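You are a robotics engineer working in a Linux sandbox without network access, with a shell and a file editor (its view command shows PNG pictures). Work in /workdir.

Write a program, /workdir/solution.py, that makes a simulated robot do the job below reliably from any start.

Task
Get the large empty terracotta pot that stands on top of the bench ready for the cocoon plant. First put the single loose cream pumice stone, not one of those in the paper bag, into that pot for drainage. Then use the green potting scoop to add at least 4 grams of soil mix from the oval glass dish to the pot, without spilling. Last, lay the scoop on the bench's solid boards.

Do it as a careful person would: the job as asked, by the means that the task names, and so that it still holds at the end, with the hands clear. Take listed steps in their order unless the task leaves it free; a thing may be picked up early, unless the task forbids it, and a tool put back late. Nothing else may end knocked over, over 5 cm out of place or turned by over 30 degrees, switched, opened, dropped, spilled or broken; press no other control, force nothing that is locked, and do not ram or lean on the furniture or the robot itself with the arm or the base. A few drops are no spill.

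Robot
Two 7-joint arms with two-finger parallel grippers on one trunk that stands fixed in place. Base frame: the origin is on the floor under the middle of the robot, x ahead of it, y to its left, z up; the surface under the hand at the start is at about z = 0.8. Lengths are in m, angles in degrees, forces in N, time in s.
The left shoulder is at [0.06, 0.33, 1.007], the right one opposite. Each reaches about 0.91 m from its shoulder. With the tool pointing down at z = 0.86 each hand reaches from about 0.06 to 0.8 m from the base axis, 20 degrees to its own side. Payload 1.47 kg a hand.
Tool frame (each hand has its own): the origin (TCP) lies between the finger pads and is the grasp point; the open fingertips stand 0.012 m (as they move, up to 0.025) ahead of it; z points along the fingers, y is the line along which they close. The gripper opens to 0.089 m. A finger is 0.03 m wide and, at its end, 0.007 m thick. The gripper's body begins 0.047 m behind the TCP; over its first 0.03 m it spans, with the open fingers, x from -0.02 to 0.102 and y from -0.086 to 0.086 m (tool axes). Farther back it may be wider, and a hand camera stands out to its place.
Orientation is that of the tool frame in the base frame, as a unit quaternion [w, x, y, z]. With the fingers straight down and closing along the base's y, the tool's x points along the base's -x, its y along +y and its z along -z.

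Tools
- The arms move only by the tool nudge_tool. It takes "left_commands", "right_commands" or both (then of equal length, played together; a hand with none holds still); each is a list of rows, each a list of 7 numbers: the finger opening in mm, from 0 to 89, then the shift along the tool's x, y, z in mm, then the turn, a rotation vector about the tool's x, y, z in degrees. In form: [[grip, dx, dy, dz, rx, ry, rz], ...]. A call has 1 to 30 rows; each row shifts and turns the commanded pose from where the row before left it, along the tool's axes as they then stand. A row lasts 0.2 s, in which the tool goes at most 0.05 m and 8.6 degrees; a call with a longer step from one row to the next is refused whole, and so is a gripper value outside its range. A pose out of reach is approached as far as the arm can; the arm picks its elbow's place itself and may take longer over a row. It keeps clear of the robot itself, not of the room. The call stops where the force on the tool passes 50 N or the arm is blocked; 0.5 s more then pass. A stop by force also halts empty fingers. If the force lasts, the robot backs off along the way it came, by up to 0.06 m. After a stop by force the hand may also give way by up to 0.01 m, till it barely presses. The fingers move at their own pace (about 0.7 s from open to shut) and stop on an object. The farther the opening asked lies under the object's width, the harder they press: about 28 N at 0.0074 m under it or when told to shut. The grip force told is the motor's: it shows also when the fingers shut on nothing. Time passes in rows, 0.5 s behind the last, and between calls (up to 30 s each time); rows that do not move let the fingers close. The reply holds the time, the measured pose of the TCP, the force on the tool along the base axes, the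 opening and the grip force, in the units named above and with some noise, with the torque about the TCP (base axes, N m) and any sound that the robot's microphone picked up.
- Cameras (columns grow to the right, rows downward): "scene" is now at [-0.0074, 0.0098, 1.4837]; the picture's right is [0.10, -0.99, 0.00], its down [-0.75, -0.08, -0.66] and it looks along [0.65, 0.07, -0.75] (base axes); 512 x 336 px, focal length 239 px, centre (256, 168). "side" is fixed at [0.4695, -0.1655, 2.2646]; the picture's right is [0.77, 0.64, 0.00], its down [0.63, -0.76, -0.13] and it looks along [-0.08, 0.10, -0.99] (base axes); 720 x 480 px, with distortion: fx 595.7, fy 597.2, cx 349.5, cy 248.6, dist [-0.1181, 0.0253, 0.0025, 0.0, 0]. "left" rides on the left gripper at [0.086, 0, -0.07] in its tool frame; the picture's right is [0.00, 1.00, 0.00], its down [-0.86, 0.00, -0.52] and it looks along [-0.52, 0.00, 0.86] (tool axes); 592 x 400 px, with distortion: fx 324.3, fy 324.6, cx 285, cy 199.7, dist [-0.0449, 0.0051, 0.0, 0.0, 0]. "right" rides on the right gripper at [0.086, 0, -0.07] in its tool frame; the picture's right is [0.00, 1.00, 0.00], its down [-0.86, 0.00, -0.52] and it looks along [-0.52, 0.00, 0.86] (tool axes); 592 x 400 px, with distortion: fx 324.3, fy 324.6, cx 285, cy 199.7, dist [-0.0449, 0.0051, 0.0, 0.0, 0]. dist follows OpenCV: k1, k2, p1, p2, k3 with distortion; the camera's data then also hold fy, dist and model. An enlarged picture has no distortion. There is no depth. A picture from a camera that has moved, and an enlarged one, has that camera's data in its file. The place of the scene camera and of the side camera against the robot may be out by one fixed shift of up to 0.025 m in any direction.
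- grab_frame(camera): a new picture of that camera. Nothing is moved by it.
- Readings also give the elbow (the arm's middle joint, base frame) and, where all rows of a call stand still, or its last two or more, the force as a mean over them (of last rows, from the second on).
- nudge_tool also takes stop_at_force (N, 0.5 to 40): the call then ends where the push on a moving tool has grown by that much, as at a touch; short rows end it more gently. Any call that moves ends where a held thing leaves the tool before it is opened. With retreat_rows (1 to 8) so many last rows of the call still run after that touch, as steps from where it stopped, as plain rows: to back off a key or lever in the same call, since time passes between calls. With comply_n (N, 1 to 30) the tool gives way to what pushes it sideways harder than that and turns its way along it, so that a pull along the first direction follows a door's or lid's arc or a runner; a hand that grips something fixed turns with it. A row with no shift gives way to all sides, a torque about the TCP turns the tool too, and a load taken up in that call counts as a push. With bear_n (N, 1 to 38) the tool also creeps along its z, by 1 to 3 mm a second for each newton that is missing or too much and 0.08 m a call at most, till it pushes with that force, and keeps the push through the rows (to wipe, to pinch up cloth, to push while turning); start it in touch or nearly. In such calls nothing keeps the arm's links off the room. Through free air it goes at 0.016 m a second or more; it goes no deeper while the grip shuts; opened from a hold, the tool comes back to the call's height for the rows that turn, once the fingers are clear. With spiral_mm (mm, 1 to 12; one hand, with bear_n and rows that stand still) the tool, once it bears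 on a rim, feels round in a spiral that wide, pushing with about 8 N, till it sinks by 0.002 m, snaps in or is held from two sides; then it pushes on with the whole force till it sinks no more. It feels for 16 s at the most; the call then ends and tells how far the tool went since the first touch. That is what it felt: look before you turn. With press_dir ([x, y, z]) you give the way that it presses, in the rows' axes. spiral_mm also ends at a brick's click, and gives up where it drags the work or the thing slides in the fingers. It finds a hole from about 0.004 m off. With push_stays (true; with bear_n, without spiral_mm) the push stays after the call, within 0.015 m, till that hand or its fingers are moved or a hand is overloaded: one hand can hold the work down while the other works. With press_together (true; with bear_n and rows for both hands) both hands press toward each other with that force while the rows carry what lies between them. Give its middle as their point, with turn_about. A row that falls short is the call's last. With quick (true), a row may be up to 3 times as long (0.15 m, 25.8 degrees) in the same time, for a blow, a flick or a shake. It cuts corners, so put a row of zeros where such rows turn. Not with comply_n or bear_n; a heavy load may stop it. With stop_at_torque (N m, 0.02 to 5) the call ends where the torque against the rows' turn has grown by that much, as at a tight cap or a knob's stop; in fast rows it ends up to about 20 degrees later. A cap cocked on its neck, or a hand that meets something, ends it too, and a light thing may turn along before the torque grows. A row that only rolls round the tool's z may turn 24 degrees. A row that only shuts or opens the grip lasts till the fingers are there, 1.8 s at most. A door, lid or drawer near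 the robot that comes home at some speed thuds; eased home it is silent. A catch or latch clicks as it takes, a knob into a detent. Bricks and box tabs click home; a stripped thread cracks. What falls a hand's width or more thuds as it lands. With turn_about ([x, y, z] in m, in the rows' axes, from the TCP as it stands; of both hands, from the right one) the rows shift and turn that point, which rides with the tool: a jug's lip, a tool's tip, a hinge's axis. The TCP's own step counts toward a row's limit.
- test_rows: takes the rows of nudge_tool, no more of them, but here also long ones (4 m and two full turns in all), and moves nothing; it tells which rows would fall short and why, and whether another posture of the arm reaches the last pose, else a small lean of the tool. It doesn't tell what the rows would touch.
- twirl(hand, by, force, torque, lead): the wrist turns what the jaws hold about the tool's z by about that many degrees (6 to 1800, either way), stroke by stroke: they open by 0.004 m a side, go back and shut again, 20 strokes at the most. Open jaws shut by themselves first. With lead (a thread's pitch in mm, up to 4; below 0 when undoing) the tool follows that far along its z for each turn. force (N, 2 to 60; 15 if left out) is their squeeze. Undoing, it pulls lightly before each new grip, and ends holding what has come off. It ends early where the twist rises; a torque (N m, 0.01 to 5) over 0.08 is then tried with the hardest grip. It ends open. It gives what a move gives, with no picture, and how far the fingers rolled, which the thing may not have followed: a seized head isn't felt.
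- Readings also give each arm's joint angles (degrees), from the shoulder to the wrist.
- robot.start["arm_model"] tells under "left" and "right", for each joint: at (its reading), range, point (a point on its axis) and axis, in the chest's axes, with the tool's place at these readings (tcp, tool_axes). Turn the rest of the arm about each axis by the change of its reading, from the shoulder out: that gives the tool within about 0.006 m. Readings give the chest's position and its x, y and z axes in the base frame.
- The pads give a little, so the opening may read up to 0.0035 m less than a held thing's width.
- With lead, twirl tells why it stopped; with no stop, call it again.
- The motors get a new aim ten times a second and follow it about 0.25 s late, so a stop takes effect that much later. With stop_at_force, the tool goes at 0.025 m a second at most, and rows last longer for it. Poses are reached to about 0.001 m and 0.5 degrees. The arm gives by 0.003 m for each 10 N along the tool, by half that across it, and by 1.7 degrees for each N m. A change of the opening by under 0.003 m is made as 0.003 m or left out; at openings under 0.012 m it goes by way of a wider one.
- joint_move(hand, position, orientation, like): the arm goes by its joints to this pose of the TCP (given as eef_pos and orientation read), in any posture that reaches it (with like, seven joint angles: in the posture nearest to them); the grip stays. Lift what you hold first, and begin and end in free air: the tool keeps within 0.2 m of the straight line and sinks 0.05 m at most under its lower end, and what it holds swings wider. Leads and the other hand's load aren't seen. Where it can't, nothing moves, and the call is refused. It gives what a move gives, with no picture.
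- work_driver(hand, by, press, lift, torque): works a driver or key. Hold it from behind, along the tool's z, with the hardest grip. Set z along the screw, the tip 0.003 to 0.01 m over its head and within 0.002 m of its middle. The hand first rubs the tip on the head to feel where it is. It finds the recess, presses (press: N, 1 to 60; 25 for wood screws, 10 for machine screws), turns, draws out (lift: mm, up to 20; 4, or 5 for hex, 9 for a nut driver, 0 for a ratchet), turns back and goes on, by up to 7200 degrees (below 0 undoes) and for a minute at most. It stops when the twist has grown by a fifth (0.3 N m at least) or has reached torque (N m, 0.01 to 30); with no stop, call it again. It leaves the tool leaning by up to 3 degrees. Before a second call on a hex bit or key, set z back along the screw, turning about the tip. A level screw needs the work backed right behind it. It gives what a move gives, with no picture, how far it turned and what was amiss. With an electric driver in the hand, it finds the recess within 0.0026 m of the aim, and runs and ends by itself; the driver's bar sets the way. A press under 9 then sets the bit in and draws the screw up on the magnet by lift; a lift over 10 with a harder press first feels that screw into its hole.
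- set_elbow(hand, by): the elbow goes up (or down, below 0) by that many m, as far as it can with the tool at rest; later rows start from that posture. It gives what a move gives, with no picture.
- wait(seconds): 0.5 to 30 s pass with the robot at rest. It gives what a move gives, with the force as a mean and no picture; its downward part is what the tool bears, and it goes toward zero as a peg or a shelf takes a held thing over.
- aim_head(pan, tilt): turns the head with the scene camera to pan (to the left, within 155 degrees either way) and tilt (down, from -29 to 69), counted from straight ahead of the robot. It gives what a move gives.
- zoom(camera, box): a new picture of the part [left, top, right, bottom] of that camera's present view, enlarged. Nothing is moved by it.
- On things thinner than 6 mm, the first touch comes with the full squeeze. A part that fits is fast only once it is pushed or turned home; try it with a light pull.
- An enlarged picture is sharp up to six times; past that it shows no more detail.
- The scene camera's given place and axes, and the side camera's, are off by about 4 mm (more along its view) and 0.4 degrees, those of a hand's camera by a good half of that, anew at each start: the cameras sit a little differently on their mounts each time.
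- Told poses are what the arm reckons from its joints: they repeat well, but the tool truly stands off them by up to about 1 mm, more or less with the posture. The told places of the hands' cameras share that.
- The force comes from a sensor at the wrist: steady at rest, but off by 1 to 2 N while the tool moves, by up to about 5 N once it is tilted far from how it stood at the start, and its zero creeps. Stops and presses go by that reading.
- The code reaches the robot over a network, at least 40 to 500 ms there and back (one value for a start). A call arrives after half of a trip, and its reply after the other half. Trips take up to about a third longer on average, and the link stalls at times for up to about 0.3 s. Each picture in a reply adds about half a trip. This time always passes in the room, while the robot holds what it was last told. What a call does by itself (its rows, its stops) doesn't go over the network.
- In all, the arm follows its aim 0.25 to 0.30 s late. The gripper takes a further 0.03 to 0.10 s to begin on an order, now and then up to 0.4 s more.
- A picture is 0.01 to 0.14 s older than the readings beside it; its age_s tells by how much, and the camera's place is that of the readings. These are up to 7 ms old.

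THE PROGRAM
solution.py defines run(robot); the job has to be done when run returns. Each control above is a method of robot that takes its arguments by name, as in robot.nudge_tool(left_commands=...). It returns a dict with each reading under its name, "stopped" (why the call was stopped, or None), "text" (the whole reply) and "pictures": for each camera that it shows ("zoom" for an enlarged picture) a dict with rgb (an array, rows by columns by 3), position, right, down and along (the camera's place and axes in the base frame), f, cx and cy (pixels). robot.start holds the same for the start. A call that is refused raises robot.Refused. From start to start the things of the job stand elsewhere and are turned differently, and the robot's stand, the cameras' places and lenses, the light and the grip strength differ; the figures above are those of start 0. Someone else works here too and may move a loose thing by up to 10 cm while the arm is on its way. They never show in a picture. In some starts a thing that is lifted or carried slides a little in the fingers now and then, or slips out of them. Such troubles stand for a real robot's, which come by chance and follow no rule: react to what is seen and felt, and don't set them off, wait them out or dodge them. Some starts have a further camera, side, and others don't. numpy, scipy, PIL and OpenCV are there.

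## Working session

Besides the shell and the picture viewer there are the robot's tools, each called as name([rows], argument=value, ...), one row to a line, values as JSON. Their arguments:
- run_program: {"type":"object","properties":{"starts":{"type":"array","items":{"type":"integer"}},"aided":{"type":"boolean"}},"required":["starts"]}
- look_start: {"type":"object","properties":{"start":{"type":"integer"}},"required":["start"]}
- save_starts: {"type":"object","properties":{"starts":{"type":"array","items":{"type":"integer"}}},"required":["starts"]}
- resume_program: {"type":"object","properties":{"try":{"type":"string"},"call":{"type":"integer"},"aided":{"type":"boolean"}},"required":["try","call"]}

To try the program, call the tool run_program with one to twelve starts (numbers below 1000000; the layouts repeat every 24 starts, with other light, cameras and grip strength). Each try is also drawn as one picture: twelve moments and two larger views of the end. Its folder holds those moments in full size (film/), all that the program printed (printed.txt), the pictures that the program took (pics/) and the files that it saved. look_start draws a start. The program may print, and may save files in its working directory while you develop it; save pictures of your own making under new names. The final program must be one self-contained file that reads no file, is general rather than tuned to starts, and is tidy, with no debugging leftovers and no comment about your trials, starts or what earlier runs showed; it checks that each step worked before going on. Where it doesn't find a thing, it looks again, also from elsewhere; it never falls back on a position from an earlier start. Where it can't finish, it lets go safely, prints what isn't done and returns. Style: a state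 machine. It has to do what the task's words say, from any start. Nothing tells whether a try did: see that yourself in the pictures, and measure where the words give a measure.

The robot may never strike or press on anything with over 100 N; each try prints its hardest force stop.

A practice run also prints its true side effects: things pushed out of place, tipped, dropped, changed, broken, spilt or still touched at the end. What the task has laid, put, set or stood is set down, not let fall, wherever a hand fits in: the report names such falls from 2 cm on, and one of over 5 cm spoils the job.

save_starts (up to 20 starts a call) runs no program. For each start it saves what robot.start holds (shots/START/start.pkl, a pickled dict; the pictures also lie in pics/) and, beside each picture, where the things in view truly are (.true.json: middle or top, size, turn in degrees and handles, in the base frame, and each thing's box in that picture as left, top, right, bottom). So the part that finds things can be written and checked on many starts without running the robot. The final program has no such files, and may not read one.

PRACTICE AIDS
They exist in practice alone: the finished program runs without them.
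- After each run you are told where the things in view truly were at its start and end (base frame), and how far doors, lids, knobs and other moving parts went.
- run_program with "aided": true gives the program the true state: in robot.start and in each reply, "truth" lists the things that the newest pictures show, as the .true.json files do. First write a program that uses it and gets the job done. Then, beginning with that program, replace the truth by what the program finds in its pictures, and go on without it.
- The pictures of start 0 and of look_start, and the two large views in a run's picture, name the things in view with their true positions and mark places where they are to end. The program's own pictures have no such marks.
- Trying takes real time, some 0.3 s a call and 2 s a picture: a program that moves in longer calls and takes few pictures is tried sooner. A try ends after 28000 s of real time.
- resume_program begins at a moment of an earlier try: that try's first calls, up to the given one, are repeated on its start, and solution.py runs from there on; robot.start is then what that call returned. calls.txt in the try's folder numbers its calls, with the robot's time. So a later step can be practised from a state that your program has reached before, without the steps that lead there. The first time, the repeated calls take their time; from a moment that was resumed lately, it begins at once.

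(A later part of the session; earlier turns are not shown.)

```bash
cd /workdir/dev; cat p_head.py p_vis.py
```

```text
"""Put the pumice stone into the terracotta pot, add a scoop of soil mix, lay the scoop down.

The job is a state machine (class Job). The head camera finds things roughly; a hand camera
looks again just before each approach, and each step is checked before the next begins.
Lengths are in metres, angles in degrees, and places in the base frame.
"""
from collections import Counter
from contextlib import suppress
from itertools import product

import cv2
import numpy as np
from scipy import ndimage
from scipy.optimize import least_squares
from scipy.spatial.transform import Rotation

UP = np.array([0.0, 0.0, 1.0])

# The bench, and the part of it that is searched.
BENCH_Z = 0.8
WORK_MIDDLE, WORK_HALF = np.array([0.45, 0.0, BENCH_Z]), (0.32, 0.72)
RIGHT_REACH_Y = 0.45  # the right hand gets no farther to the left
TALLEST_CLUTTER = 0.12
GRASP_MARGINS = (0.02, 0.008, 0.0)  # between a hand and clutter: ample, usual, least
SHIFT_MARGIN = 0.05  # the same, while it moves low over the boards

# The stone, the pot (its profile gives heights and outer radii) and the dish with the soil.
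STONE_MIDDLE = 0.011  # over what it lies on
POT_PROFILE = np.array([(0.0, 0.044), (0.078, 0.0575), (0.08, 0.0615), (0.098, 0.063)])
POT_FLOOR_Z, POT_RIM_Z, POT_RADIUS = BENCH_Z + 0.004, BENCH_Z + 0.098, 0.063
SOIL_Z, SOIL_HALF_AXES = BENCH_Z + 0.04, np.array([0.14, 0.092, 0.0])
DISH_RIM_Z, DISH_HALF_AXES = BENCH_Z + 0.052, np.array([0.16, 0.112, 0.0])

# The scoop. Its frame lies at the middle of its length: x toward the bowl's tip, z out of the bowl.
HANDLE_EDGE = [(-0.095, 0.0015), (-0.085, 0.0035), (-0.07, 0.005), (-0.035, 0.0055), (0.02, 0.0038)]
BOWL_EDGE = [(0.0205, 0.006), (0.024, 0.0135), (0.04, 0.021), (0.078, 0.021), (0.09, 0.017), (0.095, 0.007)]
SCOOP_TIP = np.array([0.095, 0.0, 0.0])
SCOOP_REST_Z, SCOOP_REST_PITCH = BENCH_Z + 0.0112, 5.0
GREEN = 0.16  # the least Tones.green of its paint
# How far a guess at its pose may be out: along its x, y and z, and about them.
SLACK_ON_BOARDS = np.array([0.01, 0.01, 0.001, 1, 1, 6])
SLACK_IN_HAND = np.array([0.012, 0.002, 0.004, 3, 6, 1.5])

# Points of a hand, in its tool's frame, and openings of the fingers.
CAMERA, CAMERA_CORNER, KNUCKLES = np.array([(0.086, 0, -0.07), (0.102, 0, -0.047), (0, 0, -0.044)])
FINGERTIPS = 0.0245
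WIDE_OPEN, STONE_OPENING, SCOOP_OPENING = 0.089, 0.055, 0.034

# How things are held and carried. To dig, the hand stands nearly square to the scoop: the pads then
# hold the handle over their whole width, and the bowl's back stops it if it slides.
SCOOP_GRASP, SCOOP_LEANS = -0.003, (6, 12)  # the fingertips' x on the scoop, the hand's lean
SPARE_GRASPS, SPARE_LEANS = (-0.03, -0.05, -0.07), (19, 26, -4, -12)  # only to fetch it
SCOOP_HEADING = 120.0  # while digging and pouring
TRAVEL_Z = 1.05  # of an empty hand
CARRY_Z = 0.955  # of a held thing: just over all that stands on the boards
STROKES = [(0.823, 0.0), (0.82, 0.025), (0.82, -0.025)]  # through the soil: the tip's z, and how far aside

# The stone and the soil are measured by the area that they cover (square metres).
STONE_IN_POT = 2e-4
EMPTY = 0.3e-4  # of the scoop's bowl: less than one grain
ENOUGH = 11e-4  # of the scoop's bowl: about 8 g
ENOUGH_IN_POT = 20e-4  # of the pot's floor: over 5 g

# How often a state may be entered before the job is given up.
PATIENCE = 8
MORE_PATIENCE = {"find_stone": 12, "pick_stone": 14, "survey": 24, "recover": 20}


def log(*a):  # DEV
    f = lambda x: '(' + ' '.join(f(y) for y in x) + ')' if isinstance(x, (tuple, list, np.ndarray)) else '%.4g' % round(float(x), 4) if isinstance(x, (float, np.floating)) else str(x)  # DEV
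    open('log.txt', 'a').write(' '.join(f(x) for x in a) + '\n')  # DEV


class Setback(Exception):
    """A step did not go as planned; the job has to look again before it goes on."""


class Refusal(Setback):
    """The robot refused a call, and nothing has moved."""


# ---------------------------------------------------------------- geometry

def turn(axis, degrees):
    return Rotation.from_euler(axis, degrees, degrees=True).as_matrix()


def toward(heading):
    return turn("z", heading)[:, 0]


def heading_of(vector):
    return float(np.degrees(np.arctan2(vector[1], vector[0])))


def pitch_of(direction):
    return float(np.degrees(np.arcsin(direction[2])))


def at_height(place, z):
    return np.array([place[0], place[1], z])


def apart(a, b):
    """The level distance between places."""
    return np.linalg.norm((a - b)[..., :2], axis=-1)


def grid(middle, half, step):
    """Level points, step apart, up to half (one length, or one for x and one for y) from middle."""
    xs, ys = (np.arange(-round(h / step), round(h / step) + 1) * step for h in np.broadcast_to(half, 2))
    return np.stack(np.meshgrid(xs, ys, [0.0], indexing="ij"), -1)[:, :, 0] + middle


class Pose:
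    """A rigid frame: its origin p and its axes, the columns of R."""

    def __init__(self, p, R):
        self.p, self.R = np.array(p, float), np.array(R, float)

    def __matmul__(self, other):
        return Pose(self.apply(other.p), self.R @ other.R)

    def apply(self, points):
        return np.asarray(points) @ self.R.T + self.p

    def inverse(self):
        return Pose(-self.R.T @ self.p, self.R.T)

    def raised(self, dz):
        return Pose(self.p + dz * UP, self.R)

    def resembles(self, other):
        return np.linalg.norm(self.p - other.p) < 0.015 and np.abs(self.R - other.R).max() < 0.08


def tool_axes(heading, lean=0.0):
    """Fingers down and the camera toward heading; lean swings the fingertips that way too."""
    return turn("z", heading + 180) @ np.diag([-1.0, 1.0, -1.0]) @ turn("y", lean)


def scoop_axes(heading, pitch, roll=0.0):
    return turn("z", heading) @ turn("y", -pitch) @ turn("x", roll)


def lying_scoop(place, heading):
    return Pose(at_height(place, SCOOP_REST_Z), scoop_axes(heading, SCOOP_REST_PITCH))


def oval_radius(frame, points, half_axes):
    """How far out the points lie in a level oval round the frame's origin: 1 at its edge."""
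    return np.linalg.norm(frame.inverse().apply(points)[..., :2] / half_axes[:2], axis=-1)


def outline(edge, spacing=0.002):
    """Evenly spaced points round a flat, symmetric shape, given one of its halves."""
    corners = np.array(edge + [(s, -w) for s, w in edge[::-1]] + edge[:1])
    along = np.r_[0, np.cumsum(np.linalg.norm(np.diff(corners, axis=0), axis=1))]
    marks = np.arange(0, along[-1], spacing)
    return np.stack([np.interp(marks, along, corners[:, 0]), np.interp(marks, along, corners[:, 1]), 0 * marks], 1)


CIRCLE = np.array([toward(a) for a in range(0, 360, 10)])
SCOOP_OUTLINE = outline(HANDLE_EDGE + BOWL_EDGE)


# ---------------------------------------------------------------- pictures

class Tones:
    """Logarithmic colour measures, which shade and exposure hardly change."""

    def __init__(self, rgb, blur=1.0):
        r, g, b = np.log(cv2.GaussianBlur(rgb, (0, 0), blur) + 5.0).transpose(2, 0, 1)
        self.light = (r + g + b) / 3
        self.red = r - g
        self.yellow = r - b
        self.green = np.minimum(g - (r + b) / 2, 2 * (g - np.maximum(r, b)) + 0.2)


class View:
    """A picture with its camera."""

    def __init__(self, picture):
        self.rgb = np.asarray(picture["rgb"], np.float32)
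        self.eye = np.array(picture["position"], float)
        self.axes = np.array([picture["right"], picture["down"], picture["along"]], float)
        self.focal = np.array([picture["f"], picture.get("fy", picture["f"])], float)
        self.centre = np.array([picture["cx"], picture["cy"]], float) - 0.5
        self.radial = np.array(picture.get("dist", (0.0, 0.0)), float)[:2]

    def _bulge(self, xy):
        r2 = np.minimum((xy ** 2).sum(-1, keepdims=True), 3.0)
        return 1 + self.radial[0] * r2 + self.radial[1] * r2 ** 2

    def pixels(self, points):
        local = (np.asarray(points) - self.eye) @ self.axes.T
        xy = local[..., :2] / np.maximum(local[..., 2:], 1e-3)
        return xy * self._bulge(xy) * self.focal + self.centre

    def rays(self, pixels):
        xy = seen = (np.asarray(pixels, float) - self.centre) / self.focal
        for _ in range(5):
            xy = seen / self._bulge(xy)
        return xy @ self.axes[:2] + self.axes[2]

    def on_plane(self, pixels, z):
        rays = self.rays(pixels)
        return self.eye + rays * ((z - self.eye[2]) / np.minimum(rays[..., 2:], -0.05))

    def shows(self, pixels, margin=1):
        return ((pixels >= margin) & (pixels <= np.array(self.rgb.shape[1::-1]) - 1 - margin)).all(-1)


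class Plan:
    """A view redrawn to scale on a level plane: rows run along x, columns along y."""

    def __init__(self, view, middle, half, step):
        self.step = step
        self.points = grid(middle, half, step)
        self.corner = self.points[0, 0]
        pixels = view.pixels(self.points).astype(np.float32)
        self.seen = view.shows(pixels)
        self.rgb = cv2.remap(view.rgb, pixels, None, cv2.INTER_LINEAR, borderMode=cv2.BORDER_REPLICATE)

    def place(self, cells):
        return self.corner + np.asarray(cells) @ (self.step * np.eye(2, 3))

    def cell(self, places):
        return (np.asarray(places)[..., :2] - self.corner[:2]) / self.step

    def disc(self, radius):
        return cv2.getStructuringElement(cv2.MORPH_ELLIPSE, (2 * int(round(radius / self.step)) + 1,) * 2)

    def opened(self, mask, radius):
        return cv2.morphologyEx(mask.astype(np.uint8), cv2.MORPH_OPEN, self.disc(radius)) > 0

    def closed(self, mask, radius):
        return cv2.morphologyEx(mask.astype(np.uint8), cv2.MORPH_CLOSE, self.disc(radius)) > 0

    def within(self, place, radius):
        return apart(self.points, place) < radius

    def area(self, mask):
        return float(mask.sum()) * self.step ** 2

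    def blobs(self, mask, least_area):
        labels, _ = ndimage.label(mask, np.ones((3, 3)))
        areas = np.bincount(labels.ravel()) * self.step ** 2
        return [labels == k for k in np.flatnonzero(areas >= least_area) if k]


def spread(points):
    """The middle of a patch of points, its half axes (long, short) as an ellipse, and its long direction."""
    values, vectors = np.linalg.eigh(np.cov(points[:, :2].T))
    return points.mean(0), 2 * np.sqrt(np.maximum(values[::-1], 0)), np.r_[vectors[:, 1], 0.0]


def hull(mask):
    filled = np.zeros(mask.shape, np.uint8)
    cv2.fillConvexPoly(filled, cv2.convexHull(cv2.findNonZero(mask.astype(np.uint8))), 1)
    return filled > 0


def sample(image, cells):
    return ndimage.map_coordinates(image, np.moveaxis(cells, -1, 0), order=1, mode="nearest")


# ---------------------------------------------------------------- finding things

def closed_path(gain):
    """The column for each row of gain that sums highest, going round and never jumping."""
    count = len(gain)
    totals = [gain[0]]
    for k in range(1, 3 * count):
        totals.append(ndimage.maximum_filter1d(totals[-1], 3, mode="nearest") + gain[k % count])
    path = [int(totals[-1].argmax())]
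    for total in totals[-2:count - 1:-1]:
        low = max(path[-1] - 1, 0)
        path.append(low + int(total[low:path[-1] + 2].argmax()))
    return np.array(path[::-1][:count])


def stone_likeness(tones, cell, inner):
    """How well a closed, sharp, stone-sized edge on plain ground runs round cell (1 mm), and its middle.
    The edge is sought from the inner-th radius on: farther out, it cannot be that of one lit facet."""
    spokes = np.array([toward(a)[:2] for a in range(0, 360, 10)])
    radii = np.arange(4, 42)
    for _ in range(3):
        web = cell + spokes[:, None] * radii[:, None]
        light, yellow = sample(tones.light, web), sample(tones.yellow, web)
        edges = np.abs(np.gradient(light, axis=1)) + 2 * np.gradient(yellow, axis=1)
        rim = inner + closed_path(np.minimum(edges[:, inner:18], 0.1))
        cell = cell + 2 * (spokes * radii[rim, None]).mean(0)
    sharp = np.sort(np.minimum(edges[np.arange(len(rim)), rim], 0.06))[:18].mean()
    arcs = (np.arange(0, 36, 2)[:, None] + np.arange(28)) % 36  # a part of the ground may lie off the bench
    busy = np.median(edges[:, 26:].max(1)[arcs], axis=1) + np.median(np.abs(edges[:, :2]).max(1))
    ground = np.stack([0.3 * light[:, 24:].mean(1), yellow[:, 24:].mean(1)])[:, arcs]
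    uneven = np.percentile(np.abs(ground - np.median(ground, axis=2, keepdims=True)).sum(0), 60, axis=1)
    widths = radii[rim].reshape(2, -1).sum(0)
    misfit = np.abs(widths - np.clip(widths, 22, 36)).mean()
    brighter = np.median(light[:, :4]) - np.median(light[:, 24:])
    if sharp < 0.018 or not -0.4 < brighter < 0.5:
        return 0.0, cell
    return sharp / (0.02 + (busy + uneven).min()) / (1 + misfit), cell


def find_stones(view, middle, half, least):
    """Places on the bench that may be the stone, which is greyer than the wood; the likeliest first."""
    plan = Plan(view, at_height(middle, BENCH_Z + STONE_MIDDLE), half, 0.001)
    tones, yellow = Tones(plan.rgb, 1.0), Tones(plan.rgb, 4.0).yellow
    around = [np.roll(yellow, tuple((25 * toward(a)[:2]).astype(int)), (0, 1)) for a in range(0, 360, 30)]
    greyer = np.partition(around, 3, axis=0)[3] - yellow
    peaks = (greyer == ndimage.maximum_filter(greyer, 21)) & (greyer > 0.02) & plan.seen
    rated = [stone_likeness(tones, cell, inner) for cell, inner in product(np.argwhere(peaks), (3, 7))]
    rated.sort(key=lambda rating: -rating[0])
    log('stones', *[(l, plan.place(c)[:2]) for l, c in rated[:3]])  # DEV
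    return [plan.place(cell) for likeness, cell in rated if likeness >= least]


def find_stones_on_soil(view, dish):
    """Places in the dish where the soil surrounds a pale patch that is far larger than a grain."""
    plan = Plan(view, at_height(dish.p, SOIL_Z + STONE_MIDDLE / 2), 0.2, 0.001)
    tones = Tones(plan.rgb, 1.0)
    soil = (oval_radius(dish, plan.points, SOIL_HALF_AXES) < 0.9) & plan.seen
    if not soil.any():
        return []
    pale = (tones.red < 0.6 * np.median(tones.red[soil])) & (tones.light > np.median(tones.light[soil]) + 0.2)
    patches = [patch for patch in plan.blobs(plan.opened(pale & plan.seen, 0.008), 2.5e-4)
               if plan.area(patch) < 9e-4 and soil[patch].mean() > 0.5]
    log('on soil', *[(1e4 * plan.area(p), plan.points[p].mean(0)) for p in patches])  # DEV
    return [plan.points[patch].mean(0) for patch in sorted(patches, key=np.sum, reverse=True)]


def find_pot(view, middle, half):
    """The place where most of the pot's silhouette borders on terracotta, or None."""
    red = Tones(view.rgb, 1.0).red
    outward = np.array([toward(a) for a in range(0, 360, 8)])
    heights, radii = BENCH_Z + POT_PROFILE[:, 0], POT_PROFILE[:, 1]
    scales = (view.eye[2] - POT_RIM_Z) / (view.eye[2] - heights)

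    def agreement(places, gap):
        reach = ((places - view.eye) @ outward.T)[..., None] + radii
        level = (reach * scales).argmax(-1)
        sides = []
        for offset in (-gap, gap):
            points = places[:, None] + outward * (radii[level] + offset)[..., None]
            points[..., 2] = heights[level]
            pixels = view.pixels(points)
            sides.append(np.where(view.shows(pixels), sample(red, pixels[..., ::-1]), np.nan))
        inner, outer = sides
        return np.nan_to_num(np.clip((inner - np.maximum(outer, 0.15)) / 0.25, 0, 1) * (inner > 0.35)).mean(1)

    place = at_height(middle, POT_RIM_Z)
    for span, step, gap in ((half, 0.006, 0.007), (0.01, 0.001, 0.003)):
        places = grid(place, span, step).reshape(-1, 3)
        scores = agreement(places, gap)
        if scores.max() < 0.3:
            return None
        near = (np.linalg.norm(places - places[scores.argmax()], axis=1) < 0.01) & (scores > 0.95 * scores.max())
        place = places[near].mean(0)
    log('pot', scores.max(), place)  # DEV
    return place


def best_match(plan, weights, shape, border, headings):
    """Where a flat shape covers most of weights, with least just outside it: score, place and heading."""
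    reach = int((np.abs(shape).max() * 1.05 + border) / plan.step) + 1
    best = (-1.0, None, None)
    for heading in headings:
        inside = np.zeros((2 * reach + 1,) * 2, np.uint8)
        corners = (shape @ turn("z", heading).T)[:, 1::-1] / plan.step + reach
        cv2.fillPoly(inside, [np.round(corners).astype(np.int32)], 1)
        outside = cv2.dilate(inside, plan.disc(border)) - inside
        kernel = (inside / inside.sum() - outside / outside.sum()).astype(np.float32)
        scores = cv2.filter2D(weights.astype(np.float32), -1, kernel, borderType=cv2.BORDER_CONSTANT)
        if scores.max() > best[0]:
            best = (scores.max(), plan.place(np.unravel_index(scores.argmax(), scores.shape)), heading)
    return best


def find_dish(view, middle, half):
    """The oval of grainy, brown soil: its middle and the heading of its length, or None."""
    plan = Plan(view, at_height(middle, SOIL_Z), half, 0.002)
    fine, smooth = Tones(plan.rgb, 1.0), Tones(plan.rgb, 3.0)
    grainy = cv2.GaussianBlur(np.abs(fine.light - smooth.light), (0, 0), 2)
    brown = smooth.red - np.median(smooth.red[plan.seen])
    soil = np.clip((grainy - 0.02) / 0.03, 0, 1) * np.clip(brown / 0.06, 0, 1) * (brown < 0.38) * plan.seen
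    score, place, heading = best_match(plan, soil, CIRCLE * SOIL_HALF_AXES, 0.02, range(0, 180, 10))
    log('dish', score, place, heading)  # DEV
    return Pose(place, turn("z", heading)) if score > 0.35 else None


def find_scoop(view, middle, half, likeness=0.58):
    """The green shape of the scoop, taken to lie on the boards within the right hand's reach, or None."""
    plan = Plan(view, at_height(middle, SCOOP_REST_Z), half, 0.002)
    green = (Tones(plan.rgb, 0.7).green > GREEN) & plan.seen & (plan.points[..., 1] < RIGHT_REACH_Y)
    score, place, heading = best_match(plan, green, SCOOP_OUTLINE, 0.016, range(0, 360, 5))
    log('scoop', score, place, heading)  # DEV
    return lying_scoop(place, heading) if score > likeness else None


def sight_scoop(view, near):
    """Points in line with the handle's end and with the bowl of a scoop that lies any way."""
    plan = Plan(view, at_height(near, SOIL_Z), 0.22, 0.001)
    green = plan.closed((Tones(plan.rgb, 1.0).green > GREEN) & plan.seen, 0.004)
    sights = []
    for patch in plan.blobs(green, 10e-4):
        points = plan.points[patch]
        middle, (length, width), direction = spread(points)
        along = (points - middle) @ direction
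        along *= np.sign((along ** 3).sum())
        log('patch', 1e4 * plan.area(patch), middle, length, width)  # DEV
        if 1.5 * width < length < 0.16 and apart(middle, near) < 0.13:
            sights.append(np.array([points[along > along.max() - 0.003].mean(0), middle]))
    if not sights:
        raise Setback("the scoop is not there")
    return min(sights, key=lambda sight: apart(sight[1], near))


def triangulate_scoop(views, sights):
    """The scoop's pose from two sights of it, by cameras that stand apart across its length."""
    normals = [np.cross(*(sight - view.eye)) for view, sight in zip(views, sights)]
    axis = np.cross(*normals)
    axis *= np.sign(axis @ (sights[0][1] - sights[0][0])) / np.linalg.norm(axis)
    ray = sights[0][0] - views[0].eye
    end = views[0].eye + ray * (normals[1] @ (views[1].eye - views[0].eye)) / (normals[1] @ ray)
    log('placed', end + SCOOP_TIP[0] * axis, heading_of(axis), pitch_of(axis))  # DEV
    if not BENCH_Z - 0.01 < end[2] < BENCH_Z + 0.2:
        raise Setback("it is not clear how the scoop lies")
    return Pose(end + SCOOP_TIP[0] * axis, scoop_axes(heading_of(axis), pitch_of(axis)))


def fit_scoop(view, guess, slack):
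    """Lay the scoop's outline on the green edges in the view. Slack tells how far the guess may be
    out, along and about the scoop's axes. Gives the pose and the share of the outline that fits."""
    green = (Tones(view.rgb, 1.0).green > GREEN).astype(np.uint8)
    green = cv2.morphologyEx(green, cv2.MORPH_OPEN, np.ones((3, 3)))
    depth = cv2.distanceTransform(green, cv2.DIST_L2, 5) - cv2.distanceTransform(1 - green, cv2.DIST_L2, 5)
    depth = cv2.GaussianBlur(depth, (0, 0), 1.0)

    def posed(x):
        change = x * slack
        return guess @ Pose(change[:3], Rotation.from_rotvec(change[3:], degrees=True).as_matrix())

    def misses(x):
        points = posed(x).apply(SCOOP_OUTLINE)
        pixels = view.pixels(points)
        metres = np.linalg.norm(points - view.eye, axis=1) / view.focal[0]
        return np.where(view.shows(pixels), sample(depth, pixels[:, ::-1]) * metres, 0.0015)

    def residuals(x, scale):
        miss = misses(x) / scale
        return np.r_[miss / np.sqrt(1 + miss ** 2), x]

    fits = []
    for slide in (0.0, -0.8, 0.8):
        x = np.array([slide, 0, 0, 0, 0, 0])
        for scale in (0.003, 0.001):
            fit = least_squares(residuals, x, args=(scale,), max_nfev=25)
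            x = fit.x
        fits.append((fit.cost, tuple(x)))
    x = np.array(min(fits)[1])
    return posed(x), float((np.abs(misses(x)) < 0.002).mean())


def soil_in_bowl(view, scoop, tool):
    """The area of the bowl that soil covers ahead of the fingers; what lies beyond the picture counts like its edge."""
    points = grid(np.array([0.058, 0.0, -0.005]), (0.033, 0.016), 0.001)
    pixels = view.pixels(scoop.apply(points))
    covered = sample(Tones(view.rgb, 1.0).green, pixels[..., ::-1]) < 0.5 * GREEN
    inside = np.abs(points[..., 1]) < np.interp(points[..., 0], *np.transpose(BOWL_EDGE)) - 0.004
    ahead = pixels[..., 1] < view.pixels(tool.apply([0.02, 0.0, FINGERTIPS]))[1]
    return float((covered & inside & ahead).sum()) * 0.001 ** 2


class PotFloor:
    """The floor of the pot, seen from above."""

    def __init__(self, view, pot):
        self.plan = Plan(view, at_height(pot, POT_FLOOR_Z + 0.008), 0.06, 0.0005)
        self.tones = Tones(self.plan.rgb, 2.5)
        self.floor = self.plan.within(pot, 0.045)

    def stone_area(self):
        clay = np.median(self.tones.red[~self.floor])
        pale = (self.tones.red < 0.6 * clay) & (self.tones.light > np.median(self.tones.light[self.floor]))
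        return self.plan.area(self.plan.opened(pale & self.floor, 0.006))

    def soil_area(self, before):
        """The area that has become duller and darker, against the pot's wall, since the earlier view."""
        duller = before.tones.red - self.tones.red + 0.3 * (before.tones.light - self.tones.light)
        soil = (duller - np.median(duller[~self.floor]) > 0.13) & self.floor
        return self.plan.area(self.plan.opened(soil, 0.002))


class Bench:
    """Where the solid boards lie bare and how tall the clutter may be, leaving out the given things."""

    def __init__(self, view, things):
        self.plan = plan = Plan(view, WORK_MIDDLE, (0.35, 0.8), 0.003)
        without_seams = cv2.medianBlur(cv2.morphologyEx(plan.rgb, cv2.MORPH_CLOSE, np.ones((3, 1))), 5)
        tones = Tones(without_seams, 0.8)
        middle = plan.within(WORK_MIDDLE, 0.5) & (np.abs(plan.points[..., 0] - WORK_MIDDLE[0]) < 0.15)
        light, red, yellow = (t - np.median(t[middle]) for t in (tones.light, tones.red, tones.yellow))
        edge = sum(np.hypot(*np.gradient(t)) for t in (light, 2 * yellow))
        plain = (edge < 0.035) & (light > -0.6) & (np.abs(red) < 0.1) & (np.abs(yellow) < 0.18) & plan.seen
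        boards, covered = self._wide_parts(plain), np.zeros(plain.shape, np.uint8)
        for points in things:
            cells = plan.cell(view.on_plane(view.pixels(points), BENCH_Z))
            cv2.fillConvexPoly(covered, cv2.convexHull(cells[:, ::-1].astype(np.int32)), 1)
        top, far = hull(boards), plan.points[..., 0] > WORK_MIDDLE[0]
        covered = top & (cv2.dilate(covered, plan.disc(0.021)) > 0)
        between = self._wide_parts(plain | covered) & ~far  # farther off, the things may hide the foot of clutter
        bare = plan.closed(boards | covered | between, 0.006)
        self.room = ndimage.distance_transform_edt(bare) * plan.step
        clutter = plan.opened(~bare & (top | far), 0.018)
        bulk = ndimage.maximum_filter(ndimage.distance_transform_edt(clutter), 15) * plan.step
        self.heights = np.minimum(3 * bulk, TALLEST_CLUTTER) * clutter

    def _wide_parts(self, mask):
        wide = self.plan.blobs(self.plan.opened(self.plan.closed(mask, 0.003), 0.021), 0.03)
        if not wide:
            raise Setback("the bench's boards are not in view")
        return np.any(wide, axis=0)

    def room_at(self, points):
        return sample(self.room, self.plan.cell(points))

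    def surrounds(self, place):
        return (self.room_at(place + 0.035 * CIRCLE) > 0).mean() > 0.45

    def height_at(self, points, margin):
        return sample(self.heights, self.plan.cell(points[:, None] + margin * CIRCLE[::4])).max(1)
```

```bash
cd /workdir/dev; cat p_arm.py
```

```text
# ---------------------------------------------------------------- the robot

class Kinematics:
    """One arm's joints, to find postures with the elbow up and every joint well inside its range."""

    def __init__(self, start, side):
        model = start["arm_model"][side]
        chest = Pose(start["chest position"], np.transpose(start["chest axes"]))
        self.home = np.radians(model["at"])
        self.low, self.high = np.radians(model["range"]).T
        self.points = chest.apply(model["point"])
        self.axes = np.array(model["axis"]) @ chest.R.T
        self.axes /= np.linalg.norm(self.axes, axis=1, keepdims=True)
        self.tool = chest @ Pose(model["tcp"], Rotation.from_matrix(np.transpose(model["tool_axes"])).as_matrix())

    def forward(self, joints):
        frame, points, axes = Pose(np.zeros(3), np.eye(3)), [], []
        turns = Rotation.from_rotvec(self.axes * (joints - self.home)[:, None]).as_matrix()
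        for point, axis, R in zip(self.points, self.axes, turns):
            points.append(frame.apply(point))
            axes.append(frame.R @ axis)
            frame = frame @ Pose(point - R @ point, R)
        return frame @ self.tool, np.array(points), np.array(axes)

    def _descend(self, goal, joints, steps=70):
        for step in range(steps):
            tool, points, axes = self.forward(joints)
            error = np.r_[goal.p - tool.p, 0.3 * Rotation.from_matrix(goal.R @ tool.R.T).as_rotvec()]
            jacobian = np.vstack([np.cross(axes, tool.p - points).T, 0.3 * axes.T])
            inverse = jacobian.T @ np.linalg.inv(jacobian @ jacobian.T + 1e-4 * np.eye(6))
            change = inverse @ error
            if step < steps - 10:
                strain = (2 * joints - self.low - self.high) / (self.high - self.low)
                wish = -2.0 * strain ** 7 - 0.05 * strain
                wish[:3] += 2.0 * np.cross(axes[:3], points[3] - points[:3])[:, 2]
                change += 0.3 * (wish - inverse @ jacobian @ wish)
            joints = np.clip(joints + change / max(1.0, 4 * np.abs(change).max()), self.low, self.high)
        return joints, np.linalg.norm(error), points[3, 2]

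    def solve(self, goal, present):
        """A good posture (degrees) that reaches the goal, or None."""
        present, postures = np.radians(present), []
        for wrist in (-130, 0, 130):
            joints, error, elbow = self._descend(goal, np.radians([20, 0, 0, 90, 0, 90, wrist]))
            margin = np.minimum(joints - self.low, self.high - joints).min()
            if error < 0.002 and margin > 0.1 and elbow > 1.04:
                cost = 3 * max(0.0, 0.5 - margin) - 3 * elbow + 0.05 * np.abs(joints - present).sum()
                postures.append((cost, np.degrees(joints).tolist()))
        return min(postures)[1] if postures else None


class Link:
    """The robot's controls, with the newest readings."""

    def __init__(self, robot):
        self.robot, self.readings = robot, dict(robot.start)

    def call(self, control, **arguments):
        try:
            reply = getattr(self.robot, control)(**arguments)
        except self.robot.Refused as refusal:
            raise Refusal(f"{control} was refused: {refusal}") from refusal
        self.readings.update(reply)
        if reply.get('truth'): log('  truth', *[(t['name'][:5], t['centre'], t['yaw'], t['tilt']) for t in (reply['truth']['things'] if isinstance(reply['truth'], dict) else reply['truth']) if t['name'] in ('pumice stone', 'large terracotta pot', 'green potting scoop', 'oval glass dish')])  # DEV
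        return reply


class Hand:
    def __init__(self, link, side):
        self.link, self.side = link, side
        self.kinematics = Kinematics(link.robot.start, side)
        self.shoulder = self.kinematics.points[1]
        self.outward = 1.0 if side == "left" else -1.0
        self.opening, self.taken_at = WIDE_OPEN, None

    @property
    def pose(self):
        w, x, y, z = self.link.readings[f"{self.side}_orientation"]
        return Pose(self.link.readings[f"{self.side}_eef_pos"], Rotation.from_quat([x, y, z, w]).as_matrix())

    @property
    def width(self):
        return self.link.readings[f"{self.side}_width"]

    @property
    def joints(self):
        return self.link.readings[f"{self.side}_joint angles"]

    @property
    def holds(self):
        return self.opening == 0 and self.width > 0.003

    def look(self):
        return View(self.link.call("grab_frame", camera=self.side)["pictures"][self.side])

    def posture(self, pose):
        return self.kinematics.solve(pose, self.joints)

    def reaches(self, pose, rise=0.0):
        """Whether the arm can take the pose, also when it is raised by rise."""
        return bool(self.posture(pose) and (not rise or self.posture(pose.raised(rise))))

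    def reachable(self, poses, rise=0.0):
        """The first of the poses that the arm reaches."""
        for pose in poses:
            if self.reaches(pose, rise):
                return pose
        raise Setback(f"the place is out of the {self.side} hand's reach")

    def _rows(self, poses, step, spin):
        rows, last = [], self.pose
        for pose in poses:
            start, way = last, last.inverse() @ pose
            twist = Rotation.from_matrix(way.R).as_rotvec(degrees=True)
            count = int(max(np.linalg.norm(way.p) / step, np.linalg.norm(twist) / spin)) + 1
            for share in np.arange(1, count + 1) / count:
                now = start @ Pose(share * way.p, Rotation.from_rotvec(share * twist, degrees=True).as_matrix())
                shift = (last.inverse() @ now).p
                rows.append([1000.0 * self.opening, *(1000 * shift).tolist(), *(twist / count).tolist()])
                last = now
        return rows

    def _play(self, rows, **options):
        held = self.holds
        for first in range(0, len(rows), 30):
            commands = {f"{self.side}_commands": rows[first:first + 30]}
            stopped = self.link.call("nudge_tool", **commands, **options)["stopped"]
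            r = self.link.readings; log('  nudge t', r['time_s'], self.side, self.pose.p, 'w', self.width, 'F', r[self.side + '_force'], np.round(r[self.side + '_joint angles']), stopped)  # DEV
            if held and not self.holds:
                raise Setback(f"the {self.side} hand lost what it held")
            if stopped:
                return stopped
        return None

    def move(self, *poses, step=0.03, spin=7.0):
        """Go through the poses along straight lines, by at most step and spin in 0.2 s."""
        stopped = self._play(self._rows(poses, step, spin))
        if stopped or np.linalg.norm(self.pose.p - poses[-1].p) > 0.012:
            raise Setback(f"the {self.side} hand fell short: {stopped or 'out of reach'}")

    def feel(self, *poses, force):
        """Go slowly through the poses till the hand meets something; tells whether it did."""
        return bool(self._play(self._rows(poses, 0.004, 3.0), stop_at_force=force))

    def grip(self, opening):
        self.opening = opening
        self._play([[1000.0 * opening] + [0.0] * 6])

    def take(self):
        self.taken_at = self.pose
        self.grip(0.0)

    def put_back(self):
        """Lower what the hand holds where it was taken, till it touches, and let go."""
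        if self.holds:
            self.carry(self.taken_at.raised(CARRY_Z - BENCH_Z))
            self.feel(self.taken_at.raised(-0.01), force=2.5)
            self.grip(self.width + 0.025)

    def rise(self, z=TRAVEL_Z):
        """Go straight up to z, as far as the arm allows."""
        if self.pose.p[2] < z - 0.01:
            self._play(self._rows([self.pose.raised(z - self.pose.p[2])], 0.03, 7.0))

    def _swing(self, pose, joints):
        held = self.holds
        x, y, z, w = Rotation.from_matrix(pose.R).as_quat().tolist()
        reply = self.link.call("joint_move", hand=self.side, position=pose.p.tolist(), orientation=[w, x, y, z],
                               like=joints)
        r = self.link.readings; log('  joint t', r['time_s'], self.side, self.pose.p, 'w', self.width, np.round(r[self.side + '_joint angles']), reply['stopped'])  # DEV
        if reply["stopped"] or held and not self.holds:
            raise Setback(f"the {self.side} hand's move was cut short: {reply['stopped'] or 'it lost what it held'}")

    def travel(self, pose):
        """Go by the joints, well above the bench, into a good posture; then down to the pose."""
        self.rise()
        above = pose.raised(max(0.0, TRAVEL_Z - pose.p[2]))
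        joints = self.posture(above)
        if joints is None:
            raise Setback(f"the place is out of the {self.side} hand's reach")
        try:
            self._swing(above, joints)
        except Refusal:
            log('!! refused')  # DEV
            self.link.call("set_elbow", hand=self.side, by=0.2)
            self.move(above)
        if above.p[2] > pose.p[2]:
            self.move(pose)

    def carry(self, pose):
        """Go straight to a pose, turning the way round that suits the wrist; if that falls short, by the joints."""
        ends, joints = (self.pose, pose), self.posture(pose)
        if joints:
            halfway = self.kinematics.forward(np.radians(np.add(self.joints, joints) / 2))[0]
            turned = [turn("z", heading_of(halfway.R[:, 1]) - heading_of(end.R[:, 1])) @ end.R for end in ends]
            midway = Pose((self.pose.p + pose.p) / 2, Rotation.from_matrix(turned).mean().as_matrix())
            log('carry', joints)  # DEV
            if stopped := self._play(self._rows([midway, pose], 0.03, 7.0)):
                raise Setback(f"the {self.side} hand was stopped on its way: {stopped}")
        if not self.pose.resembles(pose):
            log('!! carry fell short')  # DEV
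            self.travel(pose)

    def park(self):
        aside = Pose([0.44, 0.5 * self.outward, 1.16], tool_axes(0.0))
        if np.linalg.norm(self.pose.p - aside.p) > 0.02:
            self.travel(aside)

    def over(self, place, z):
        """A pose that has the camera right above a place, at height z, looking down at it."""
        away = heading_of(place - self.shoulder)
        turns = (tool_axes(away + swing, lean) for lean in (24, 12) for swing in (0, 40, -40, 80, -80))
        return self.reachable(Pose(at_height(place, z) - R @ CAMERA, R) for R in turns)


def grasp_from_above(place, heading, lean):
    """The tool's pose that has the shut fingers' tips all but touching a place on a level surface."""
    axes = tool_axes(heading, lean)
    fingertips = place + (0.002 + 0.015 * np.sin(np.radians(abs(lean)))) * UP
    return Pose(fingertips - axes @ [0.0, 0.0, FINGERTIPS], axes)


def hand_bulk(opening):
    """Outermost points of a hand, in its tool's frame."""
    finger, knuckle = opening / 2 + 0.007, 0.053 + 0.37 * opening
    half = [(0.015, finger, 0.02), (-0.015, finger, 0.02), (0.015, finger + 0.02, -0.01),
            (-0.015, finger + 0.02, -0.01), (0.02, knuckle, -0.047), (-0.02, knuckle, -0.047),
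            (0.06, 0.03, -0.047), (0.102, 0.03, -0.047), *np.linspace((-0.067, 0.02, -0.075), (-0.12, 0.04, -0.2), 7)]
    return np.array(half + [(x, -y, z) for x, y, z in half])
```

```bash
cd /workdir/dev; sed -n 1,260p p_job.py
```

```text
# ---------------------------------------------------------------- the job

def home_in(name, place, go, see):
    """Go toward a thing and look again, till it is seen where the hand was aimed. Gives its place."""
    for _ in range(4):
        go(place)
        aimed, place = place, see(place)
        if place is None:
            raise Setback(f"the {name} is not where it was")
        if apart(aimed, place) < 0.01:
            return place
    raise Setback(f"the {name} does not stay in its place")


def scoop_grasp(scoop, lean, spot=SCOOP_GRASP):
    """The tool's pose that takes the scoop by a spot of its handle; as a rule just behind the bowl."""
    return scoop @ lying_scoop(np.zeros(3), 0.0).inverse() @ grasp_from_above(np.array([spot, 0.0, BENCH_Z]), 0.0, lean)


class Job:
    """The state machine. Each state is a method that returns the next state, or None at the end.

    align_head > survey > find_stone > pick_stone > place_stone > check_stone > survey >
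    pick_scoop (or fetch_scoop) > dig > pour > lay_scoop > check_job. A setback leads by recover to a
    new survey; a state that keeps coming back leads to give_up. The left hand moves the stone, the
    right one the scoop.
    """

    def __init__(self, robot):
        self.link = Link(robot)
        self.left, self.right = self.hands = Hand(self.link, "left"), Hand(self.link, "right")
        self.head, self.head_shift = None, np.zeros(3)
        self.bench = self.pot = self.dish = self.stone = self.scoop = None
        self.hold = None  # the scoop's pose in the right hand's frame
        self.scoop_home = self.bare_floor = None
        self.tried_places, self.tried_headings, self.failed_grasps = [], [], []
        self.stone_lifted = self.stone_in_pot = self.scoop_loaded = self.scoop_laid = False
        self.poured = 0.0
        self.visits = Counter()

    def run(self):
        state = self.align_head
        while state:
            name = state.__name__
            self.visits[name] += 1
            log('==', name, self.link.readings['time_s'])  # DEV
            if self.visits[name] > MORE_PATIENCE.get(name, PATIENCE):
                state = self.give_up
            try:
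                state = state()
            except (Setback, ValueError, cv2.error) as setback:  # the last two: a picture that shows too little
                print(f"{name}: {setback}")
                log('!!', setback)  # DEV
                state = self.recover

    def next_step(self):
        if not self.stone_in_pot:
            if self.left.holds:
                return self.place_stone
            return self.check_stone if self.stone_lifted else self.find_stone
        if self.right.holds:
            return self.dig if self.poured < ENOUGH else self.lay_scoop
        return self.check_job if self.scoop_laid and self.poured >= ENOUGH else self.pick_scoop

    # ---- looking and planning

    def head_view(self, middle=None, half=None):
        """The head camera's view, or an enlarged one of the bench round middle."""
        if middle is None:
            view = self.head = View(self.link.call("grab_frame", camera="scene")["pictures"]["scene"])
        else:
            corners = self.head.pixels(at_height(middle, BENCH_Z) + 1.15 * half * CIRCLE)
            size = np.array(self.head.rgb.shape[1::-1])
            box = np.r_[np.clip(corners.min(0), 0, size - 40), np.clip(corners.max(0), 40, size)]
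            view = View(self.link.call("zoom", camera="scene", box=box.astype(int).tolist())["pictures"]["zoom"])
        view.eye += self.head_shift
        return view

    def hand_views(self):
        """Views of the whole bench from the free hands, each with the place that it looks at."""
        for hand in self.hands:
            if not hand.holds:
                for y in (0.4, 0.1):
                    place = WORK_MIDDLE + [0.0, y * hand.outward, 0.0]
                    self.work_with(hand).travel(hand.over(place, 1.24))
                    yield hand.look(), place

    def search(self, find, name, view):
        """Find a thing in the given view, or else from elsewhere."""
        found = find(view, WORK_MIDDLE, WORK_HALF)
        if found is not None:
            return found
        for view, place in self.hand_views():
            found = find(view, place, (0.3, 0.4))
            if found is not None:
                return found
        raise Setback(f"the {name} is not to be seen")

    def work_with(self, hand):
        (self.right if hand is self.left else self.left).park()
        return hand

    def crowding(self, pose, opening, margin=GRASP_MARGINS[1]):
        """How deep the hand's outermost points would reach into things, in sum; more where a grasp has failed."""
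        points = pose.apply(hand_bulk(opening))
        heights = self.bench.height_at(points, margin)
        heights[apart(points, self.pot) < POT_RADIUS + 0.012] = POT_RIM_Z - BENCH_Z
        heights[oval_radius(self.dish, points, DISH_HALF_AXES + 0.012) < 1] = DISH_RIM_Z - BENCH_Z
        heights[oval_radius(self.dish, points, SOIL_HALF_AXES) < 0.9] = 0.0
        depths = np.maximum(BENCH_Z + heights + 0.006 - points[:, 2], 0) * (heights > 0)
        return float(depths.sum() + 0.02 * sum(map(pose.resembles, self.failed_grasps)))

    def clearance(self, points):
        """About how far the points lie from the pot and the dish."""
        to_dish = (oval_radius(self.dish, points, DISH_HALF_AXES) - 1) * DISH_HALF_AXES[1]
        return np.minimum(to_dish, apart(points, self.pot) - POT_RADIUS)

    def lift(self, hand, edge):
        """Lift a thing with the given edge, but first bring it in from the bench's front, low over the boards."""
        z = hand.pose.p[2] + CARRY_Z - edge[:, 2].min()
        low, inward = hand.pose.raised(0.02), np.zeros(3)
        hand.move(low, step=0.008)
        room = WORK_MIDDLE[0] + 0.04 - edge[:, 0].max()
        for shift in np.arange(0.01, room, 0.01)[:, None] * toward(0):
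            close = self.clearance(edge + shift).min() < 0.015 or self.bench.height_at(edge + shift, 0.015).any()
            if close or self.crowding(Pose(low.p + shift, low.R), hand.width, SHIFT_MARGIN):
                break
            inward = shift
        log('inward', inward)  # DEV
        hand.move(Pose(low.p + inward, low.R), Pose(at_height(low.p + inward, z), low.R))

    # ---- getting one's bearings

    def align_head(self):
        """The head camera's place is known only roughly: compare its view of the pot with a hand's."""
        for hand in self.hands:
            hand.park()
        self.link.call("aim_head", pan=0, tilt=55)
        rough = find_pot(self.head_view(), WORK_MIDDLE, WORK_HALF)
        if rough is not None:
            hand = self.right if rough[1] < 0 else self.left
            hand.travel(hand.over(rough, 1.18))
            exact = find_pot(hand.look(), rough, 0.045)
            if exact is not None:
                self.head_shift += exact - rough
        log('shift', self.head_shift)  # DEV
        return self.survey

    def survey(self):
        for hand in self.hands:
            hand.park()
        view = self.head_view()
        self.pot = self.search(find_pot, "pot", view)
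        self.dish = self.search(find_dish, "dish", view)
        self.scoop = find_scoop(view, WORK_MIDDLE, WORK_HALF)
        things = [np.vstack([at_height(self.pot, BENCH_Z + z) + r * CIRCLE for z, r in POT_PROFILE]),
                  np.vstack([self.dish.raised(dz).apply(CIRCLE * DISH_HALF_AXES) for dz in (-0.03, 0.012)])]
        if self.scoop:
            things.append(self.scoop.apply(SCOOP_OUTLINE))
        self.bench = Bench(view, things)
        cv2.imwrite('bench%d.png' % self.visits['survey'], np.clip(self.bench.plan.rgb * np.where(self.bench.room > 0, 1, .6)[..., None] + self.bench.heights[..., None] * [0, 900, 0], 0, 255).astype(np.uint8)[::-1, ::-1, ::-1])  # DEV
        return self.next_step()

    def recover(self):
        """Put a held scoop back, emptied over the dish; get the hands clear of the bench; look afresh."""
        if self.right.holds:
            lowest = (self.right.pose @ self.hold).apply(SCOOP_OUTLINE)[:, 2].min()
            self.right.rise(self.right.pose.p[2] + CARRY_Z - lowest)
            if self.scoop_loaded:
                self.scoop_loaded = False
                self.carry_over(self.dish.p)
                rocks = [(0.885, -25, 0), (0.865, -65, 0), (0.865, -65, 25), (0.865, -65, -25), (CARRY_Z, -10, 0)]
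                self.right.move(*(self.scoop_at(self.dish.p, -0.02, *rock) for rock in rocks), step=0.008, spin=4)
                log('left in the bowl', 1e4 * self.check_hold())  # DEV
            self.right.put_back()
        self.scoop_loaded = False
        for hand in self.hands:
            hand.rise(0.96)
            if not hand.holds and hand.opening != WIDE_OPEN:
                hand.grip(WIDE_OPEN)
        return self.survey if self.head else self.align_head

    # ---- the stone

    def stone_candidates(self):
        """Places that may be the stone: on the boards, in the dish, and as the hands' cameras see them."""
        for y in (0.42, 0.0, -0.42):
            middle = WORK_MIDDLE + [0.0, y, 0.0]
            places = find_stones(self.head_view(middle, 0.28), middle, (0.25, 0.28), 0.35)
            yield from filter(self.bench.surrounds, places)
        self.left.travel(self.left.over(self.dish.p, 1.15))
        yield from find_stones_on_soil(self.left.look(), self.dish)
        for view, place in self.hand_views():
            yield from filter(self.bench.surrounds, find_stones(view, place, (0.25, 0.3), 0.25))

    def find_stone(self):
        self.left.park()
        for place in self.stone_candidates():
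            if all(apart(place, other) > 0.02 for other in self.tried_places):
                self.stone = place
                self.tried_places.append(place)
                return self.pick_stone
        self.tried_places.clear()
        raise Setback("the stone is not to be seen")

    def stone_grasp(self):
        """A grasp with room round the hand, from a side that has not been tried yet."""
        under, away = self.stone - STONE_MIDDLE * UP, heading_of(self.stone - self.left.shoulder)

        def cost(choice):
            heading, lean = choice
            tried = sum(abs((heading - other + 90) % 180 - 90) < 25 for other in self.tried_headings)
            crowding = self.crowding(grasp_from_above(under, heading, lean), STONE_OPENING)
            return 50 * crowding + tried + abs(heading - away + 20) / 400 + abs(lean) / 30

        choices = sorted(product(away + np.arange(-90, 91, 15), (0, 15, -12, -21)), key=cost)
        return self.left.reachable((grasp_from_above(under, *choice) for choice in choices), TRAVEL_Z - BENCH_Z)

    def pick_stone(self):
        hand, on_soil = self.work_with(self.left), self.stone[2] > SOIL_Z
        grasp = self.stone_grasp()
        self.tried_headings.append(heading_of(grasp.R[:, 0]))
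        hand.grip(STONE_OPENING)
        hand.travel(grasp.raised(0.16))
        for likeness, height in ((0.46, 0.075), (0.28, 0.04)):
            view = hand.look()
            seen = find_stones_on_soil(view, self.dish) if on_soil else find_stones(view, self.stone, 0.15, likeness)
            if not seen:
                raise Setback("the stone is not where it seemed to be")
            self.tried_places.clear()
            shift, self.stone = seen[0] - self.stone, seen[0]
            if np.linalg.norm(shift) > 0.03:
                return self.pick_stone
            grasp = Pose(grasp.p + shift, grasp.R)
            hand.move(grasp.raised(height))
        if hand.feel(grasp, force=5) and hand.pose.p[2] > grasp.p[2] + (0.015 if on_soil else 0.005):
            raise Setback("the fingers met something on their way down")
        hand.take()
        if not 0.016 < hand.width < 0.036:
            hand.grip(STONE_OPENING)
            raise Setback("the fingers did not close on the stone")
        self.stone_lifted = True
        self.lift(hand, self.stone + 0.02 * CIRCLE)
        return self.place_stone

    def place_stone(self):
        """Lower the stone into the pot till the hand's knuckles are just above the rim, and let go."""
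        hand = self.work_with(self.left)

        def in_mouth(pot):
            turns = (tool_axes(heading_of(pot - hand.shoulder), lean) for lean in (0, 10, 20, 30, 40))
            return hand.reachable((Pose(pot + 0.01 * UP - R @ KNUCKLES, R) for R in turns), 0.1)

        self.pot = home_in("pot", self.pot, lambda pot: hand.move(in_mouth(pot).raised(0.1)),
                           lambda pot: self.spot_pot(hand, pot))
        low = in_mouth(self.pot)
        hand.move(low.raised(0.07))
        if hand.feel(low, force=2.5):
            if hand.pose.p[2] > low.p[2] + 0.014:
                raise Setback("the hand met the pot too early")
```

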